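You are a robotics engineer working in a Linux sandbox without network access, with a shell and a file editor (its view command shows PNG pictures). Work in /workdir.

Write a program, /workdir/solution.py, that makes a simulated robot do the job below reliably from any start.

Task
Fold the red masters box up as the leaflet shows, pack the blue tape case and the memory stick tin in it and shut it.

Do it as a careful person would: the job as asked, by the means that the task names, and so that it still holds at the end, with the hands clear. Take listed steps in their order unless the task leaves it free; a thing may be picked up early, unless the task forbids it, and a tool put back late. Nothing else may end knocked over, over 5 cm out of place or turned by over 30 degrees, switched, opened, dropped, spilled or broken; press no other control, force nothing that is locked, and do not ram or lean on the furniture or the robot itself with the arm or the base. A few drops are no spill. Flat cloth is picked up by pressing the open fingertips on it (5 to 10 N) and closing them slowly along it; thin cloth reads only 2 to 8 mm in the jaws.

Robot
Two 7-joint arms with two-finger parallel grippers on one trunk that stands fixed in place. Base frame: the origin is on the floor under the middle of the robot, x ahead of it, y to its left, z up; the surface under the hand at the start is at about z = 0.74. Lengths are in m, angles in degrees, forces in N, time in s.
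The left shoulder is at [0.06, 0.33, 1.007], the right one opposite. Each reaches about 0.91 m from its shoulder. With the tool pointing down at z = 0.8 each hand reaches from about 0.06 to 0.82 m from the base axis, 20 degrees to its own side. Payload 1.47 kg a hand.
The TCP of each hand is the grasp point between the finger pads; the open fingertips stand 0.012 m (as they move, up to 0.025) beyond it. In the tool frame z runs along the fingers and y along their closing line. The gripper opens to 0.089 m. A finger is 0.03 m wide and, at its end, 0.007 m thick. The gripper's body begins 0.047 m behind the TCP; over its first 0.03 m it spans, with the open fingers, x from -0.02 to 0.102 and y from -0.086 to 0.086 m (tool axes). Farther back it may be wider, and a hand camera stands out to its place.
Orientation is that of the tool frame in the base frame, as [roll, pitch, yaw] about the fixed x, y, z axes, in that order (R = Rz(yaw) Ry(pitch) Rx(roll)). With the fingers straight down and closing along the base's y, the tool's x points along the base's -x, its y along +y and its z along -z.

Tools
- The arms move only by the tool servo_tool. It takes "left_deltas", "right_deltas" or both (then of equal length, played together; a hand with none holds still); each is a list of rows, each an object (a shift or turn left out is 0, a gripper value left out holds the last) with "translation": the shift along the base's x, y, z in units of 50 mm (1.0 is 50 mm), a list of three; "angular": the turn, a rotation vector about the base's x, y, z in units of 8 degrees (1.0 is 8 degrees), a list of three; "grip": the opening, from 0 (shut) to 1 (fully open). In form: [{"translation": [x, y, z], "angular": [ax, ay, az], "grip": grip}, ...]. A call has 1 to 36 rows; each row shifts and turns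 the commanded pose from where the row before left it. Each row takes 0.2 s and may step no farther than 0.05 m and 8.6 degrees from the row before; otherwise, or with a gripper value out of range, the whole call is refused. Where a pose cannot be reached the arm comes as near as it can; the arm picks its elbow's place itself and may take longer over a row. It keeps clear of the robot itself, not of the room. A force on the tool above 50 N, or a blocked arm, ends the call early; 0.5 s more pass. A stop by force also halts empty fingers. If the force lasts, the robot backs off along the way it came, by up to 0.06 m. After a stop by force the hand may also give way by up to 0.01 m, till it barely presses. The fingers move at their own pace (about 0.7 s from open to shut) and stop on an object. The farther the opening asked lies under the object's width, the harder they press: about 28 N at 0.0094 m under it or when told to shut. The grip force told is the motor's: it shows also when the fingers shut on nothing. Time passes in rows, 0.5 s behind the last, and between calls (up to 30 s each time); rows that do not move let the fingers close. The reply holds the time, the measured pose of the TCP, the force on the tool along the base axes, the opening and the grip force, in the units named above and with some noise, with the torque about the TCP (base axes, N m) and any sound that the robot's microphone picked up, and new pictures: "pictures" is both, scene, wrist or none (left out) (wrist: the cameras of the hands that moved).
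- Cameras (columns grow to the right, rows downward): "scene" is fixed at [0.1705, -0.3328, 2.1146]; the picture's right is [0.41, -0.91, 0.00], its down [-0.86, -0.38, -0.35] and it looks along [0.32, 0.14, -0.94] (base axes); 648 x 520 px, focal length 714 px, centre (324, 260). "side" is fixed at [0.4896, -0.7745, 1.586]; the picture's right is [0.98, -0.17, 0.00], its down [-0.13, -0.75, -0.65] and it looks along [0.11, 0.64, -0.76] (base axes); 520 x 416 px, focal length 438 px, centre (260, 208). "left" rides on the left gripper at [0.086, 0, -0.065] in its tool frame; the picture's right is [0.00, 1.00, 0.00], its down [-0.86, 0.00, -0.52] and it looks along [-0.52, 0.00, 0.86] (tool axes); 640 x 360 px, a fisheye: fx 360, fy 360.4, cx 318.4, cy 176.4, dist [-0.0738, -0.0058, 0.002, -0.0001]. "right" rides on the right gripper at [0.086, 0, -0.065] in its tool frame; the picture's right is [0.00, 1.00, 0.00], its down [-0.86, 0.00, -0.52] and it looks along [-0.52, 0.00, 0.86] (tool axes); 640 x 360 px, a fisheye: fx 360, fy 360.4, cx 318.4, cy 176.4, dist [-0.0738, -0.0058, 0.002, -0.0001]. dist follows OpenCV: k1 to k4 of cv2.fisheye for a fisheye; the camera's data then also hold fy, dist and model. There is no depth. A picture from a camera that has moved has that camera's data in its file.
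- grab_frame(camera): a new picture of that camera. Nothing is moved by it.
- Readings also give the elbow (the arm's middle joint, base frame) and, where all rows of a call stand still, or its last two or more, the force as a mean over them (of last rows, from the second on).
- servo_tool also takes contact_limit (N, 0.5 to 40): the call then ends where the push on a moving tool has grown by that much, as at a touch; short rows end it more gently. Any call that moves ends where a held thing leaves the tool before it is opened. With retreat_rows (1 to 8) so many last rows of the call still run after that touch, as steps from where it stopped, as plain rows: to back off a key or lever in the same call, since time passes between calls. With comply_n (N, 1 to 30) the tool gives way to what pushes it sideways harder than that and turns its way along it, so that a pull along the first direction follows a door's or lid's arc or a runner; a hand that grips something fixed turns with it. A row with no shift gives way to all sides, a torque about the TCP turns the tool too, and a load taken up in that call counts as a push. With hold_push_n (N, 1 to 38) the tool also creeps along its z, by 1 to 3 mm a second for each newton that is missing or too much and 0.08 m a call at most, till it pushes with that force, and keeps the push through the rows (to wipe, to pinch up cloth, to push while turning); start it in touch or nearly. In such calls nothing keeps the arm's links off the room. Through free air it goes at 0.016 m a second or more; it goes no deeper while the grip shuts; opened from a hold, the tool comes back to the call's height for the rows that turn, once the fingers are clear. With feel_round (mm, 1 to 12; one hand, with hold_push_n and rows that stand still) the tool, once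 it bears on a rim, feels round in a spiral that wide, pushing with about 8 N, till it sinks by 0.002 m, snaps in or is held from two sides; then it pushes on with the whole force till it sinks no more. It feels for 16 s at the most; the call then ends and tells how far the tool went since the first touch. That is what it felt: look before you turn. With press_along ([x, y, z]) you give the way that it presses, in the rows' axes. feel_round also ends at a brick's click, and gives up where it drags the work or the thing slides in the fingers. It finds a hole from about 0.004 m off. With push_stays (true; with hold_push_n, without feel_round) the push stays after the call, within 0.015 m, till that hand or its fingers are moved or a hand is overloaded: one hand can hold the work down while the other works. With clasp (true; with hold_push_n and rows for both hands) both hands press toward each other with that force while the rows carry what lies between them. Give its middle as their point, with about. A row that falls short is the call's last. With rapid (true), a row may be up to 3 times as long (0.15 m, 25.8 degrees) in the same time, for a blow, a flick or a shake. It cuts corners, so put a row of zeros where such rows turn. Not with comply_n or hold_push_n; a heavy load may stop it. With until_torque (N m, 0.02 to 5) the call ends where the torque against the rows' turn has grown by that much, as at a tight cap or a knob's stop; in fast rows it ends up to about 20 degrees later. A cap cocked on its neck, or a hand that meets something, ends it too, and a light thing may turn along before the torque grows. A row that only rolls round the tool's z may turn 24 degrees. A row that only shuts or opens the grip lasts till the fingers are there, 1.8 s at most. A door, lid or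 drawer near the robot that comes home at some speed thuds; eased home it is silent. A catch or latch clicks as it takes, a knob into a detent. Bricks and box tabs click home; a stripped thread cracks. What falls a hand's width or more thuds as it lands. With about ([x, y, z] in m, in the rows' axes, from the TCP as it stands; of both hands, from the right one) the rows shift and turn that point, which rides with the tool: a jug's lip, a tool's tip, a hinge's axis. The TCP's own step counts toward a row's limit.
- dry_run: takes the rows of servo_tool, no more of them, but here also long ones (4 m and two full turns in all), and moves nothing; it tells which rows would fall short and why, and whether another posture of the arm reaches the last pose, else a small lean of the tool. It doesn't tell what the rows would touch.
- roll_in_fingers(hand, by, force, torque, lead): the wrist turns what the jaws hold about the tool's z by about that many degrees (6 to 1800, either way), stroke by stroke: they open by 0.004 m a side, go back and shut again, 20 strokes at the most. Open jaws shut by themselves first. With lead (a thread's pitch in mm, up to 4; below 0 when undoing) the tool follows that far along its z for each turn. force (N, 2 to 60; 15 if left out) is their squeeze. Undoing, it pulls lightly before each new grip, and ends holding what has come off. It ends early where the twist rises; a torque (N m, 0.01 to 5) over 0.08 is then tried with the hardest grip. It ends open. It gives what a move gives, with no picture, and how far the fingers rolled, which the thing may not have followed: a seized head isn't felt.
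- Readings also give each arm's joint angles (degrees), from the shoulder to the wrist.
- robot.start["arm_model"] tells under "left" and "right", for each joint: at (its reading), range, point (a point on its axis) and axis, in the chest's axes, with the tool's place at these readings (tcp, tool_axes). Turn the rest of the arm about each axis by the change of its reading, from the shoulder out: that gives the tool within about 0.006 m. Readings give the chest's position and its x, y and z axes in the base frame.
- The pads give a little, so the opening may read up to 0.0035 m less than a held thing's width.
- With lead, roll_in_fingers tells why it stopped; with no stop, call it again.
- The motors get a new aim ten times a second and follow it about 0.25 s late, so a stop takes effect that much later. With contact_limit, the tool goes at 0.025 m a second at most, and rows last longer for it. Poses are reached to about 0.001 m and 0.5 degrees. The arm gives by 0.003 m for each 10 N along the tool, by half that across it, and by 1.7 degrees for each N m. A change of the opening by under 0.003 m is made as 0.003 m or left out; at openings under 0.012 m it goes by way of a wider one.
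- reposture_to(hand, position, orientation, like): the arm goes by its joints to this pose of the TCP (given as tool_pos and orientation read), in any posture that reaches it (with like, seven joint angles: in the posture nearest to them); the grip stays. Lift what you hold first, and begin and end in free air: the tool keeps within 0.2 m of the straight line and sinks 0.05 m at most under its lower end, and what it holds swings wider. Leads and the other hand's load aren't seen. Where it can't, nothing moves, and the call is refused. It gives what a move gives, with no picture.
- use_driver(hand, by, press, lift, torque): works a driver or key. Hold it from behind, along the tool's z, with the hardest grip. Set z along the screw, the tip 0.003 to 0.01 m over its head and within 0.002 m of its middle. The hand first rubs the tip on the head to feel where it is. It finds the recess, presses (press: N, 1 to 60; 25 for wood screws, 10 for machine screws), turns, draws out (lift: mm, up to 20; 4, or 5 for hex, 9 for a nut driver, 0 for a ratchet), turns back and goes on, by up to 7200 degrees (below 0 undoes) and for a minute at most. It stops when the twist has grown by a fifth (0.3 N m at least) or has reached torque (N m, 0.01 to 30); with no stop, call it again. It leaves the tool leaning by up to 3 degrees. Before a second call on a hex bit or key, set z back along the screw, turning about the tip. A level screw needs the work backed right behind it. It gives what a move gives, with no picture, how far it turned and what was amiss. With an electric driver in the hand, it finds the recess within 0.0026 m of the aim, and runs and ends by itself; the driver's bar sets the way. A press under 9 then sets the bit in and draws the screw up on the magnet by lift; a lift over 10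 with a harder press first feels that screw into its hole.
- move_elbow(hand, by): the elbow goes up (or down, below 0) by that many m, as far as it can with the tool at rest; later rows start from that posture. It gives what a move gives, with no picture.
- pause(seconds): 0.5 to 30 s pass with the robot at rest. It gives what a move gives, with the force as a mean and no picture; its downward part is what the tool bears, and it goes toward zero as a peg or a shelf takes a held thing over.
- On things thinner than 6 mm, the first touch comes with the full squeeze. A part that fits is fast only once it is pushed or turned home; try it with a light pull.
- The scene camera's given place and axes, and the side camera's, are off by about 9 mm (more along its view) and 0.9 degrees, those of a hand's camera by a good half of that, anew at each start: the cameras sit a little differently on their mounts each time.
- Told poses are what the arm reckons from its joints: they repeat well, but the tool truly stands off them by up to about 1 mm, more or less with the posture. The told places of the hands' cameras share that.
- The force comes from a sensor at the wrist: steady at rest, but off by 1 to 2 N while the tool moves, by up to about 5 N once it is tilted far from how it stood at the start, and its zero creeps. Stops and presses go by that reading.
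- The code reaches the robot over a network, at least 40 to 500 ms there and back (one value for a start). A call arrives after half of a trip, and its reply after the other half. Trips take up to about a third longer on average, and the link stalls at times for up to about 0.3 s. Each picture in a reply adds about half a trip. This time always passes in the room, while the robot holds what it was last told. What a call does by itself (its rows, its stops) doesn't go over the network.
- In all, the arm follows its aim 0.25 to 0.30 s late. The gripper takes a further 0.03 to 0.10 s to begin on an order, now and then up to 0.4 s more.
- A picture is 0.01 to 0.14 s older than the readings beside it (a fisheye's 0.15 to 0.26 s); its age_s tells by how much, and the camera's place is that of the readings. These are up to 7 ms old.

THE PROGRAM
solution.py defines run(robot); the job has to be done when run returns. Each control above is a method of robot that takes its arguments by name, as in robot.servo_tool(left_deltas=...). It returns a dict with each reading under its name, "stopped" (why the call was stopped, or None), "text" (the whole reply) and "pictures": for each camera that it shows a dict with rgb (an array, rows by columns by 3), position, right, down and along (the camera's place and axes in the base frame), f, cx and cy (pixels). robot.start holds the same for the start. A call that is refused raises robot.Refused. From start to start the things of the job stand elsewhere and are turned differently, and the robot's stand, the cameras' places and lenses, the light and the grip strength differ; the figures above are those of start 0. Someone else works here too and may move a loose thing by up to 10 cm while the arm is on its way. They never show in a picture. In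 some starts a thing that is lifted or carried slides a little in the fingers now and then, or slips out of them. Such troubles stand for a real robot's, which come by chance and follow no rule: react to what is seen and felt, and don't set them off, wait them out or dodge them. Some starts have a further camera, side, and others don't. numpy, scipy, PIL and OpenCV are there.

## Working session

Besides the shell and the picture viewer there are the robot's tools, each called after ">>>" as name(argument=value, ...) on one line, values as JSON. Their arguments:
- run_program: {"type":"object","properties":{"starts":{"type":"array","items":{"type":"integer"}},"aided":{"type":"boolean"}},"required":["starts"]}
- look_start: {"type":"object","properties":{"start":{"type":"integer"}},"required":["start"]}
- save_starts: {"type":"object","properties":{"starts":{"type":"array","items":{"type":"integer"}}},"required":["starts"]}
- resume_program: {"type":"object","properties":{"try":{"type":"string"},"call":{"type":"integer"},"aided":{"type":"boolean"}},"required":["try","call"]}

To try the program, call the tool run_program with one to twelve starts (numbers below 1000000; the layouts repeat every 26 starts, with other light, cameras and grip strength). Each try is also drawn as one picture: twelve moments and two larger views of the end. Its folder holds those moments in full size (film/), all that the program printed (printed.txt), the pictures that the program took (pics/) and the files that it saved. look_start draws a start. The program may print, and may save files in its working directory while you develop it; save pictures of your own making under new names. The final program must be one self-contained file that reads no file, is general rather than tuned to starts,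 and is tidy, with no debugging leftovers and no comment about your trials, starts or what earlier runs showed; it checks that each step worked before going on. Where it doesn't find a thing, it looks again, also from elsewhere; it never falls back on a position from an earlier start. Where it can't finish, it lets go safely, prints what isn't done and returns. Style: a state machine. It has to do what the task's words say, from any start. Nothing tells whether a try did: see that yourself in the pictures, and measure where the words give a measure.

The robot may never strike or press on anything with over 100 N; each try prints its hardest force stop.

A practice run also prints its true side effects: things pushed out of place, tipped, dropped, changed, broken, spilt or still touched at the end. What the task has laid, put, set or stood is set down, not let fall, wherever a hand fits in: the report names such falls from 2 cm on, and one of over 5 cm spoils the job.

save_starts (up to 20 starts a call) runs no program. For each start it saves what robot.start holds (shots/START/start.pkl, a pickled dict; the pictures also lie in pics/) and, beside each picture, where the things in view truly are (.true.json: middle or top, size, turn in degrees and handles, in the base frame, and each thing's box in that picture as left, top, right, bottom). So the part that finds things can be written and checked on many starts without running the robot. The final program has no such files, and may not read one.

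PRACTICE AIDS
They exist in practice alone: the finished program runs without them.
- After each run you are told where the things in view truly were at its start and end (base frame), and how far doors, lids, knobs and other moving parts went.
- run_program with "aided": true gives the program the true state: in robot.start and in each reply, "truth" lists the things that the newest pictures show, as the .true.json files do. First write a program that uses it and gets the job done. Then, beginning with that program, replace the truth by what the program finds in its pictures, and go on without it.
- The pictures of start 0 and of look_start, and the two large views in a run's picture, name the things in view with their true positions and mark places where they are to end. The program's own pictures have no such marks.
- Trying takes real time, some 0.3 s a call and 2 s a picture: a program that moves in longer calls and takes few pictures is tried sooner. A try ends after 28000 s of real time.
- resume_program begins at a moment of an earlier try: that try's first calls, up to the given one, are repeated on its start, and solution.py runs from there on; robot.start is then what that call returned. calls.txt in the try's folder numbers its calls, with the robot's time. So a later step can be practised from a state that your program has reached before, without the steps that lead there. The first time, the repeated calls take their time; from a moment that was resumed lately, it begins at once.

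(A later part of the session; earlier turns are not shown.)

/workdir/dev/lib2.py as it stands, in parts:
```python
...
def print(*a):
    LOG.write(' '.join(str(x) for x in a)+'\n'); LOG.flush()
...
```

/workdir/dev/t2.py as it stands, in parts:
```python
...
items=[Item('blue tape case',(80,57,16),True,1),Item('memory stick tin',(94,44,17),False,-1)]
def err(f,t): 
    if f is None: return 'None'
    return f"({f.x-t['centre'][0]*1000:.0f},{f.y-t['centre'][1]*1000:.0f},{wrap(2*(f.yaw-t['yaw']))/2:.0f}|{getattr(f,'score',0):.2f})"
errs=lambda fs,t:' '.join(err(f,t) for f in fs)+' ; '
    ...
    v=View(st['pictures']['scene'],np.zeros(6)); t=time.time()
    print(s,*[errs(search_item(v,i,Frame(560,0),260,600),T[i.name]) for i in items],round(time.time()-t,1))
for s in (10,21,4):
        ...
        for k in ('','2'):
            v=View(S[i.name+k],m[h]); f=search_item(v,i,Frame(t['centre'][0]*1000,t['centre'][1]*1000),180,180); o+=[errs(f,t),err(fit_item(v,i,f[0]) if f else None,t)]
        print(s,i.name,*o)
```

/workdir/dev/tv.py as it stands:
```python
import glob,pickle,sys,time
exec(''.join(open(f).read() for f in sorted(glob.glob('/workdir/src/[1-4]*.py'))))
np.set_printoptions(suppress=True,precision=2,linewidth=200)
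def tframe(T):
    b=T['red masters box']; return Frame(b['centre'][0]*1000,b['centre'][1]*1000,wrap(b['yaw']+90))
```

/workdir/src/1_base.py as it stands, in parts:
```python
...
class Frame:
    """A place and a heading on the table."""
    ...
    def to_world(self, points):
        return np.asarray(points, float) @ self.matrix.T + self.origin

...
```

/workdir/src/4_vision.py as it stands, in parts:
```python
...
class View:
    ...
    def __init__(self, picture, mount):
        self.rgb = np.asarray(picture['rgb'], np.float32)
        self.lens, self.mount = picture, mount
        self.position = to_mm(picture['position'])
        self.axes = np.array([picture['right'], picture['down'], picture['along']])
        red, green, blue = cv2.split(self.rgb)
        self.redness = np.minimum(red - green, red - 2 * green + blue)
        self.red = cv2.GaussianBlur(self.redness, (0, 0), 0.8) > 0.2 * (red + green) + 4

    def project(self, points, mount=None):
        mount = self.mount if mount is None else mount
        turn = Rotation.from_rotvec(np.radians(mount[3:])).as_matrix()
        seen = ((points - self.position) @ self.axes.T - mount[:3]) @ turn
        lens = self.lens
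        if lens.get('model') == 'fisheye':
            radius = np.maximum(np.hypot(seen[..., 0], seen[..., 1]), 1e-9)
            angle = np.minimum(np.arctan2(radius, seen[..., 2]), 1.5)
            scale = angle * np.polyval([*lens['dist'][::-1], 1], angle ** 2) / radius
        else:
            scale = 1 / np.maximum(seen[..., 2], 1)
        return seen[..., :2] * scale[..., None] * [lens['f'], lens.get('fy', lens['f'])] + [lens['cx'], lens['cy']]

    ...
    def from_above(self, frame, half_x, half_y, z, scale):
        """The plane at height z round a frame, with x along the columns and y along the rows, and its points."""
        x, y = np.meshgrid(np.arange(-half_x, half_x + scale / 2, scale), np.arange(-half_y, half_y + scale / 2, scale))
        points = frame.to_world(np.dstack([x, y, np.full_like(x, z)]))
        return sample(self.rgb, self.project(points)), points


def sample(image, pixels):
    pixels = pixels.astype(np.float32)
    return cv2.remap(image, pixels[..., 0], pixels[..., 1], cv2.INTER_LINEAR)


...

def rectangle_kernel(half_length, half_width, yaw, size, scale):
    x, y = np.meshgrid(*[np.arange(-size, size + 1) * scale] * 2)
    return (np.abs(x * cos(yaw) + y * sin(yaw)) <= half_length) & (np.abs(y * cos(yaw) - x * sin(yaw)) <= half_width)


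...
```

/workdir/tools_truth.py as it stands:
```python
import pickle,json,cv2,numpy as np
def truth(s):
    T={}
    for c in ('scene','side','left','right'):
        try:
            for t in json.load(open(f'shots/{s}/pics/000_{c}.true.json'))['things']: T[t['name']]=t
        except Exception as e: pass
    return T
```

View /workdir/v/a.png

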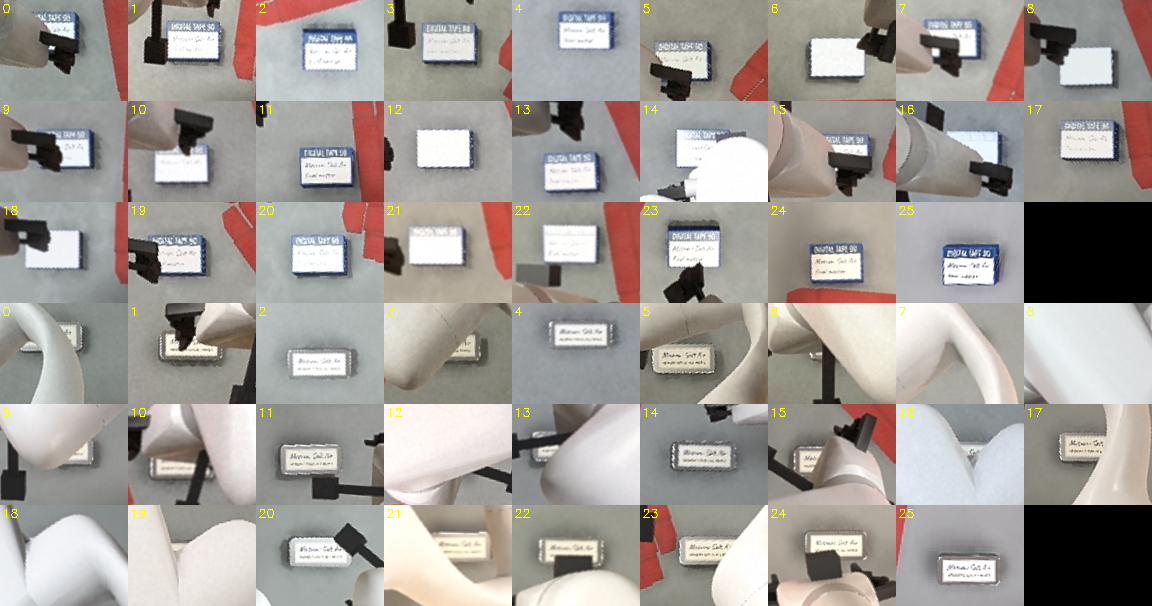

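View /workdir/v/b.png

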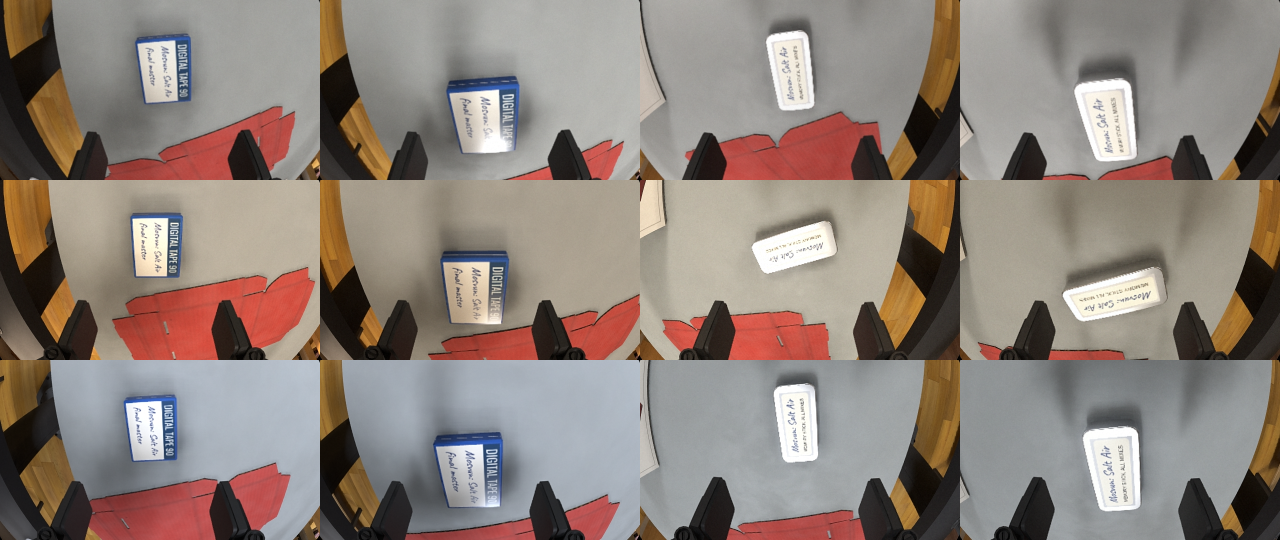

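```bash
cd /workdir && python3 - <<'E'
s=open('src/4_vision.py').read()
a=s.index('def rectangle_kernel')
new='''def disc(diameter):
    return cv2.getStructuringElement(cv2.MORPH_ELLIPSE, (diameter, diameter))


def search_item(view, item, area, half_x, half_y):
    """Rough places for the item in the area, best first: sharp-edged patches of about its size."""
    scale = 2
    image, points = view.from_above(area, half_x, half_y, item.height, scale)
    contrast = cv2.morphologyEx(np.log(cv2.GaussianBlur(image, (0, 0), 0.7) + 20), cv2.MORPH_GRADIENT, disc(3))
    card = cv2.dilate(sample(view.red.astype(np.uint8), view.project(points)), disc(3))
    edges = cv2.morphologyEx((contrast.max(axis=2) > 0.09).astype(np.uint8), cv2.MORPH_CLOSE, disc(5))
    _, labels, stats, _ = cv2.connectedComponentsWithStats(1 - edges, connectivity=4)
    filled = edges | (stats[labels, cv2.CC_STAT_AREA] < item.length * item.width * 1.2 / scale ** 2)
    patches = cv2.morphologyEx(filled & (1 - card), cv2.MORPH_OPEN, disc(17))
    places = []
    for contour in cv2.findContours(patches, cv2.RETR_LIST, cv2.CHAIN_APPROX_SIMPLE)[0]:
        (column, row), sizes, _ = cv2.minAreaRect(contour)
        misfit = np.abs(np.sort(sizes) * scale - [item.width + 8, item.length + 8]).sum()
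        if misfit < 45:
            places.append((misfit, *points[int(row), int(column), :2]))
    return [Frame(x, y) for _, x, y in sorted(places)]


def fit_item(view, item, frame):
    """The place near frame at which a top of the item's size and colour has edges all round, or None."""
    half = 75
    for scale, turns in ((1, np.arange(-90, 90, 4)), (0.5, np.arange(-3, 3.1, 0.5))):
        results = []
        for yaw in frame.yaw + turns:
            image = view.from_above(Frame(frame.x, frame.y, yaw), half, half, item.height, scale)[0]
            image = np.log(cv2.GaussianBlur(image, (0, 0), 1.2) + 20)
            shift, strengths = [], []
            for axis, size, other in ((1, item.length, item.width), (0, item.width, item.length)):
                middle, band = int(half / scale), int((other / 2 - 8) / scale)
                slope = np.take(np.gradient(image, axis=axis), range(middle - band, middle + band), axis=1 - axis)
                edges = np.sqrt(np.linalg.norm(slope.mean(axis=1 - axis), axis=1) / scale)
                edges = cv2.dilate(edges[:, None], np.ones((3, 1)))[:, 0]
                shifts, apart = np.arange(-20, 21), int(size / 2 / scale)
                pairs = edges[middle + shifts - apart] * edges[middle + shifts + apart]
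                strengths.append(pairs.max())
                shift.append(shifts[np.argmax(pairs)] * scale)
            results.append((np.prod(strengths), min(strengths),
                            *Frame(frame.x, frame.y, yaw).to_world([*shift, 0])[:2], yaw))
        _, weakest, *place = max(results)
        frame = Frame(*place)
    red, green, blue = cv2.split(view.from_above(frame, item.length / 2, item.width / 2, item.height, 1)[0] + 10)
    tint = blue / red
    blue_share = np.mean(tint > 1.5 * np.percentile(tint, 25))
    red_share = np.mean(red > 1.6 * green)
    frame.info = f'{weakest:.2f} b{blue_share:.2f} r{red_share:.2f}'
    return frame
    return frame if weakest > 0.04 and red_share < 0.1 and (blue_share > 0.1) == item.blue else None
'''
open('src/4_vision.py','w').write(s[:a]+new)
s=open('dev/t2.py').read()
s=s.replace("|{getattr(f,'score',0):.2f})","{' '+f.info if hasattr(f,'info') else ''})").replace("fit_item(v,i,f[0]) if f else None,t)]","fit_item(v,i,f[0]) if f else None,t),'X',err(fit_item(v,items[1-items.index(i)],f[0]) if f else None,t),'\\n     ']")
open('dev/t2.py','w').write(s)
E
python3 dev/t2.py
```

```text
0 (255,-416,83) (17,0,83) (-107,100,83) ;  (272,59,-85) (30,479,-85) (288,-93,-85) ;  0.1
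1 (115,271,84) ;  (-64,-85,86) (80,743,86) ;  0.1
2 (-15,-7,0) (-171,87,0) (-47,-447,0) ;  (-15,-7,87) (-139,527,87) (17,433,87) ;  0.1
3 (74,-306,83) (114,-20,83) (96,94,83) ;  (20,166,-83) (64,448,-83) ;  0.1
4 (30,-18,87) (-126,-384,87) (62,-552,87) ;  (27,-11,85) (-3,523,85) ;  0.1
5 (283,-435,83) (287,-613,83) (-165,143,83) (-169,-917,83) ;  (357,-107,77) (-99,-411,77) (353,69,77) (45,531,77) ;  0.1
6 (343,-461,-11) (-47,135,-11) (-45,-449,-11) ;  (297,-3,-87) (-89,9,-87) ;  0.1
7 (-11,151,-90) (235,-455,-90) (-161,-321,-90) (5,9,-90) (-107,121,-90) ;  (-1,647,88) (245,41,88) (15,505,88) ;  0.1
8 (322,-669,87) (18,-341,87) ;  (248,-224,-84) (-62,104,-84) (34,612,-84) ;  0.1
9 (-188,-84,-89) (-192,38,-89) (-104,144,-89) (268,-726,-89) (0,2,-89) ;  (-171,498,87) (-167,376,87) (21,462,87) (-87,602,87) (289,-266,87) ;  0.1
10 (299,-639,85) (-85,105,85) ;  (247,-159,83) (-137,585,83) ;  0.1
11 (-24,-12,89) (288,-786,89) (284,-446,89) (76,98,89) (-84,-426,89) ;  (356,-389,-2) (42,383,-2) (144,495,-2) (-16,-29,-2) (352,-47,-2) ;  0.1
12 (4,120,-88) (2,-2,-88) (310,-476,-88) (36,-374,-88) (-86,-438,-88) (100,244,-88) (316,-656,-88) ;  (-38,445,-17) (-36,565,-17) (-4,73,-17) (276,-209,-17) (-126,9,-17) (60,691,-17) ;  0.1
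13 (-33,1,-88) (61,21,-88) (293,-535,-88) (-61,131,-88) (37,169,-88) (-95,-937,-88) ;  (-104,453,7) (-48,609,7) (-166,-485,7) (-10,473,7) (-132,583,7) ;  0.1
14 (280,-434,-83) (-16,-494,-83) ;  (-5,2,-86) (291,62,-86) ;  0.1
15 (-17,-33,-89) (-213,-753,-89) ;  (38,367,-25) (-156,-353,-25) ;  0.1
16 (-14,-49,85) (-150,55,85) (286,-427,85) ;  (266,36,-82) (-206,-292,-82) (-34,416,-82) (-172,518,-82) ;  0.1
17 (13,-8,87) (253,368,87) (13,-530,87) (-31,-322,87) ;  (5,534,84) (245,910,84) (3,12,84) ;  0.1
18 (-152,311,-87) (-78,153,-87) ;  (-179,789,87) (285,-167,87) ;  0.1
19 (-213,-406,89) (-99,-330,89) (-117,186,89) ;  (-217,137,83) (-103,211,83) (-127,727,83) ;  0.1
20 (-6,-6,84) (108,96,84) (88,236,84) (10,206,84) ;  (-7,391,-43) (87,637,-43) (105,501,-43) (271,753,-43) (-1,9,-43) ;  0.1
21 (22,-428,-90) (98,230,-90) ;  (17,19,-18) (93,675,-18) ;  0.1
22 (-178,-854,89) (286,-840,89) (14,-482,89) (298,-702,89) ;  (269,-355,89) (-3,3,89) (-195,-369,89) (281,-217,89) ;  0.1
23 (-30,-441,39) (-54,151,39) ;  (2,3,86) ;  0.1
24 (10,-20,-6) (-94,150,-6) (-28,-446,-6) ;  (-77,593,-83) (27,423,-83) ;  0.1
25 (-16,-23,84) (58,-531,84) ;  (-21,-14,86) (-95,494,86) ;  0.1
10 blue tape case (-25,9,85) (29,-467,85) ;  (0,2,85) (-132,-136,85) (150,-146,85) ;  (2,3,0 0.34 b0.22 r0.00) X (-5,-11,0 0.11 b0.09 r0.00) 
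      (6,4,85) ;  (3,-0,0 0.27 b0.13 r0.00) X (-7,0,4 0.11 b0.11 r0.00) 
     
10 memory stick tin (-23,13,83) (-77,489,83) ;  (-2,-8,83) (152,140,83) (-142,148,83) ;  (1,-1,0 0.49 b0.00 r0.00) X (8,-7,1 0.08 b0.00 r0.00) 
      (-94,70,83) (0,-10,83) (116,82,83) ;  (-88,55,12 0.16 b0.00 r0.01) X (-99,76,67 0.06 b0.00 r0.13) 
     
21 blue tape case (-152,-750,-90) (8,12,-90) (12,-432,-90) ;  (0,0,-90) (122,-154,-90) ;  (2,1,-0 0.42 b0.21 r0.00) X (-6,-12,-0 0.14 b0.08 r0.00) 
      (6,0,-90) ;  (2,1,0 0.32 b0.16 r0.00) X (-6,-10,0 0.27 b0.06 r0.00) 
     
21 memory stick tin (7,15,-18) (3,457,-18) (-159,-301,-18) ;  (-2,-8,-18) (128,140,-18) ;  (0,-1,0 0.38 b0.00 r0.00) X (9,-3,0 0.10 b0.00 r0.00) 
      (-2,-10,-18) ;  (-0,0,0 0.40 b0.00 r0.00) X (2,-6,-0 0.10 b0.00 r0.00) 
     
4 blue tape case (30,-18,87) (62,-552,87) ;  (-2,2,87) (124,-152,87) ;  (-1,3,0 0.37 b0.27 r0.00) X (-9,10,0 0.08 b0.14 r0.00) 
      (2,4,87) ;  (-0,2,0 0.27 b0.18 r0.00) X (18,14,88 0.07 b0.10 r0.00) 
     
4 memory stick tin (27,-11,85) (-5,523,85) ;  (0,-12,85) (140,128,85) ;  (0,-1,1 0.50 b0.00 r0.00) X (-6,-8,0 0.08 b0.00 r0.00) 
      (-2,-10,85) ;  (0,-0,1 0.48 b0.00 r0.00) X (9,-5,1 0.07 b0.00 r0.00) 
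     
```

```bash
cd /workdir && python3 - <<'E'
s=open('src/4_vision.py').read()
a=s.index('def search_item')
new='''def search_item(view, item, area, half_x, half_y):
    """The places in the area where the item may lie, best first: lone, sharp-edged patches of its size."""
    scale = 2
    image, points = view.from_above(area, half_x, half_y, item.height, scale)
    contrast = cv2.morphologyEx(np.log(cv2.GaussianBlur(image, (0, 0), 0.7) + 20), cv2.MORPH_GRADIENT, disc(3))
    card = cv2.dilate(sample(view.red.astype(np.uint8), view.project(points)), disc(3))
    edges = cv2.morphologyEx((contrast.max(axis=2) > 0.09).astype(np.uint8), cv2.MORPH_CLOSE, disc(5))
    _, labels, stats, _ = cv2.connectedComponentsWithStats(1 - edges, connectivity=4)
    filled = edges | (stats[labels, cv2.CC_STAT_AREA] < item.length * item.width * 1.2 / scale ** 2)
    patches = cv2.morphologyEx(filled & (1 - card), cv2.MORPH_OPEN, disc(17))
    places = []
    for contour in cv2.findContours(patches, cv2.RETR_LIST, cv2.CHAIN_APPROX_SIMPLE)[0]:
        (column, row), sizes, _ = cv2.minAreaRect(contour)
        if np.abs(np.sort(sizes) * scale - [item.width + 10, item.length + 10]).sum() < 50:
            places.append(fit_item(view, item, Frame(*points[int(row), int(column), :2])))
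    return [frame for frame, score in sorted(places, key=lambda place: -place[1]) if score > 0.05]


def fit_item(view, item, frame):
    """The place near frame where a top of the item's size shows best, and how sharp its edges are there.
    That is 0 if the colours are wrong; only a hand's camera is near enough to tell blue through glare."""
    half = 75
    for scale, turns in ((1, np.arange(-90, 90, 4)), (0.5, np.arange(-3, 3.1, 0.5))):
        results = []
        for yaw in frame.yaw + turns:
            image = view.from_above(Frame(frame.x, frame.y, yaw), half, half, item.height, scale)[0]
            image = np.log(cv2.GaussianBlur(image, (0, 0), 1.2) + 20)
            shift, strengths = [], []
            for axis, size, other in ((1, item.length, item.width), (0, item.width, item.length)):
                middle, band = int(half / scale), int((other / 2 - 8) / scale)
                slope = np.take(np.gradient(image, axis=axis), range(middle - band, middle + band), axis=1 - axis)
                edges = np.sqrt(np.linalg.norm(slope.mean(axis=1 - axis), axis=1) / scale)
                edges = cv2.dilate(edges[:, None], np.ones((3, 1)))[:, 0]
                shifts, apart = np.arange(-20, 21), int(size / 2 / scale)
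                pairs = edges[middle + shifts - apart] * edges[middle + shifts + apart]
                strengths.append(pairs.max())
                shift.append(shifts[np.argmax(pairs)] * scale)
            results.append((np.prod(strengths), min(strengths),
                            *Frame(frame.x, frame.y, yaw).to_world([*shift, 0])[:2], yaw))
        _, sharpness, *place = max(results)
        frame = Frame(*place)
    red, green, blue = cv2.split(view.from_above(frame, item.length / 2, item.width / 2, item.height, 1)[0] + 10)
    is_blue = np.mean(blue / red > 1.5 * np.percentile(blue / red, 25)) > 0.035
    labelled = np.median(green) > 0.9 * np.median(view.rgb[..., 1]) and np.mean(red > 1.6 * green) < 0.05
    frame.info = f'{sharpness:.2f}'
    return frame, sharpness * (labelled and (is_blue == item.blue or not (view.on_hand or is_blue)))
'''
s=s[:a]+new
s=s.replace("        self.lens, self.mount = picture, mount\n","        self.lens, self.mount = picture, mount\n        self.on_hand = picture.get('model') == 'fisheye'\n").replace("        if lens.get('model') == 'fisheye':","        if self.on_hand:")
open('src/4_vision.py','w').write(s)
s=open('dev/t2.py').read()
s=s[:s.index("o+=[errs(f,t)")]+"o+=[errs(f,t)]\n        print(s,i.name,*o)\n"
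s=s.replace("Frame(560,0),260,600","Frame(510,0),230,560")
open('dev/t2.py','w').write(s)
E
python3 dev/t2.py
```

```text
0  ;   ;  1.3
1 (-11,-536,-60 0.05) ;  (207,74,-12 0.06) ;  2.0
2 (-17,1,0 0.21) (-37,-439,-86 0.07) ;  (-12,-0,0 0.14) (245,128,-80 0.08) ;  1.9
3 (72,104,87 0.08) ;  (43,439,-78 0.11) ;  2.1
4 (32,-15,0 0.20) (75,-545,2 0.05) ;  (32,-5,2 0.08) ;  1.6
5 (-20,31,2 0.17) (-186,144,80 0.07) ;   ;  0.6
6  ;   ;  0.9
7 (18,18,1 0.15) (-162,-318,-10 0.14) ;   ;  1.5
8  ;  (-68,104,-27 0.08) ;  1.5
9 (2,0,0 0.22) ;   ;  2.6
10  ;   ;  1.1
11 (-21,-12,1 0.31) (-106,-424,0 0.06) ;  (-21,-8,1 0.15) ;  1.2
12 (5,6,0 0.42) (-90,-460,2 0.06) (97,253,12 0.06) ;  (-42,446,71 0.12) (61,707,68 0.07) ;  2.1
13 (-33,9,2 0.22) ;  (-111,454,-83 0.13) ;  2.2
14 (-25,-494,2 0.08) ;  (-4,0,-1 0.15) ;  0.7
15  ;   ;  1.6
16 (-7,-45,-80 0.11) (211,-785,60 0.06) ;  (-33,426,-73 0.19) ;  1.5
17 (17,2,0 0.36) (-1,-529,-87 0.06) ;  (264,-83,89 0.12) (12,-11,-1 0.06) ;  2.4
18 (-99,155,90 0.08) ;   ;  0.7
19 (-105,-328,10 0.12) ;   ;  2.3
20 (-2,-0,0 0.24) (-3,-405,-52 0.09) (293,-428,21 0.05) ;  (-3,4,-1 0.27) (-9,395,54 0.10) (302,-31,64 0.07) (86,653,50 0.07) ;  3.4
21 (249,-495,88 0.06) ;  (12,18,-8 0.06) ;  2.3
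22 (12,-469,-2 0.13) (208,-468,-90 0.06) ;  (0,7,-0 0.18) ;  1.9
23 (-27,-437,-62 0.06) ;   ;  0.9
24 (10,-13,2 0.26) (238,-371,13 0.11) ;  (299,-116,22 0.11) ;  2.1
25 (-16,-15,-1 0.30) (68,-531,-3 0.11) ;  (-16,-23,-0 0.13) ;  1.6
10 blue tape case (-20,14,0 0.24) (24,-469,2 0.07) ;  (2,3,0 0.34) ;  (3,-0,0 0.27) ; 
10 memory stick tin (-21,14,1 0.15) (-78,487,-2 0.07) ;  (1,-1,0 0.49) ;  (1,-0,0 0.41) ; 
21 blue tape case (10,18,0 0.22) (21,-435,-72 0.08) (249,-495,88 0.06) ;  (2,1,-0 0.42) ;  (2,1,0 0.32) ; 
21 memory stick tin (12,17,0 0.21) (-2,458,72 0.12) ;  (0,-1,0 0.38) ;  (-0,0,0 0.40) ; 
4 blue tape case (32,-15,0 0.20) (75,-545,2 0.06) ;  (-1,3,0 0.37) ;  (-0,2,0 0.27) ; 
4 memory stick tin (32,-5,2 0.08) ;  (0,-1,1 0.50) ;  (0,-0,1 0.48) ; 
```

```bash
cd /workdir
cat > dev/t4.py <<'E'
exec(open('/workdir/dev/tv.py').read())
sys.path.insert(0,'/workdir')
from tools_truth import truth
for s in range(26):
    T=truth(s); T=T if isinstance(T,dict) else {x['name']:x for x in T}
    F=tframe(T); lf=[v for k,v in T.items() if 'leaf' in k]
    if s==0: print(lf, list(T))
    g=1 if abs(F.yaw)<90 else -1
    w=F.to_world([0,g*130,0]); h=F.to_world([0,-g*50,0]); 
    print(s,np.round([F.x,F.y,F.yaw]),'work',np.round(w[:2]),'hold',np.round(h[:2]),round(np.hypot(h[0]-60,h[1]+330)),[(np.round(np.array(l['centre'])*1000),round(l['yaw'])) for l in lf],[np.round(np.array(T[n]['centre'][:2])*1000) for n in ('blue tape case','memory stick tin')])
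E
python3 dev/t4.py
```

```text
[] ['red masters box', 'blue tape case', 'red masters box inside', 'memory stick tin', 'red masters box left front ear', 'red masters box right front ear', 'red masters box left side', 'red masters box inner wall', 'red masters box wall top', 'red masters box front wall', 'red masters box right side', 'red masters box left back ear', 'red masters box back wall', 'red masters box right back ear', 'red masters box left lid wing', 'red masters box lid']
0 [566.   4.  16.] work [530. 129.] hold [580. -44.] 593 [] [array([537., 216.]), array([ 520., -261.])]
1 [535. -55.  -2.] work [540.  75.] hold [ 533. -105.] 524 [] [array([467., 139.]), array([ 502., -325.])]
2 [554. -94.  17.] work [516.  30.] hold [ 569. -142.] 542 [] [array([511.,  87.]), array([ 479., -353.])]
3 [ 501. -103.  -27.] work [560.  13.] hold [ 478. -148.] 456 [] [array([468., 130.]), array([ 518., -340.])]
4 [550. -74.  15.] work [516.  52.] hold [ 563. -122.] 544 [] [array([532., 156.]), array([ 567., -385.])]
5 [489. 107. -36.] work [565. 212.] hold [460.  67.] 563 [] [array([499., 343.]), array([ 429., -163.])]
6 [517.  15.  13.] work [488. 142.] hold [528. -34.] 554 [] [array([441., 193.]), array([ 487., -265.])]
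7 [506. -22. -23.] work [557.  98.] hold [486. -68.] 501 [] [array([555., 181.]), array([ 545., -315.])]
8 [547.  -1.  23.] work [496. 119.] hold [567. -47.] 580 [] [array([464., 195.]), array([ 538., -250.])]
9 [532. -59.  -5.] work [543.  71.] hold [ 528. -109.] 517 [] [array([522., 158.]), array([ 501., -302.])]
10 [ 633.  -98. -156.] work [580.  21.] hold [ 653. -144.] 622 [] [array([489., 121.]), array([ 541., -359.])]
11 [513.  43.   7.] work [497. 172.] hold [519.  -7.] 562 [] [array([490., 216.]), array([ 422., -181.])]
12 [571.   0.  21.] work [524. 121.] hold [589. -47.] 600 [] [array([472., 216.]), array([ 512., -231.])]
13 [518. 163.  20.] work [474. 285.] hold [535. 116.] 652 [] [array([427., 361.]), array([498., -91.])]
14 [565. -70. -17.] work [603.  54.] hold [ 550. -118.] 534 [(array([ 769., -470.,  873.]), -83)] [array([506., 198.]), array([ 495., -296.])]
15 [563.   2. -22.] work [612. 123.] hold [544. -44.] 562 [] [array([535., 215.]), array([ 478., -183.])]
16 [577.  27.  -5.] work [588. 157.] hold [573. -23.] 598 [] [array([510., 281.]), array([ 530., -184.])]
17 [521.  25.  11.] work [496. 153.] hold [531. -24.] 561 [] [array([449., 196.]), array([ 457., -346.])]
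18 [546.  42.  -5.] work [557. 172.] hold [542.  -8.] 579 [] [array([494., 263.]), array([ 523., -217.])]
19 [605. -52.  36.] work [529.  53.] hold [634. -92.] 622 [] [array([561., 174.]), array([ 565., -369.])]
20 [585.  59.  -3.] work [592. 189.] hold [582.   9.] 623 [] [array([432., 218.]), array([ 433., -183.])]
21 [580.  74.  11.] work [555. 202.] hold [590.  25.] 637 [] [array([492., 266.]), array([ 497., -181.])]
22 [524. 113.  11.] work [499. 241.] hold [534.  64.] 616 [] [array([506., 296.]), array([ 523., -189.])]
23 [501.  49.  25.] work [446. 167.] hold [522.   4.] 570 [] [array([474., 283.]), array([ 442., -161.])]
24 [505. 119.   0.] work [505. 249.] hold [505.  69.] 598 [] [array([460., 286.]), array([ 443., -157.])]
25 [560.  -7.  -6.] work [574. 122.] hold [555. -57.] 565 [(array([ 776., -380.,  873.]), -74)] [array([416., 279.]), array([ 495., -238.])]
```

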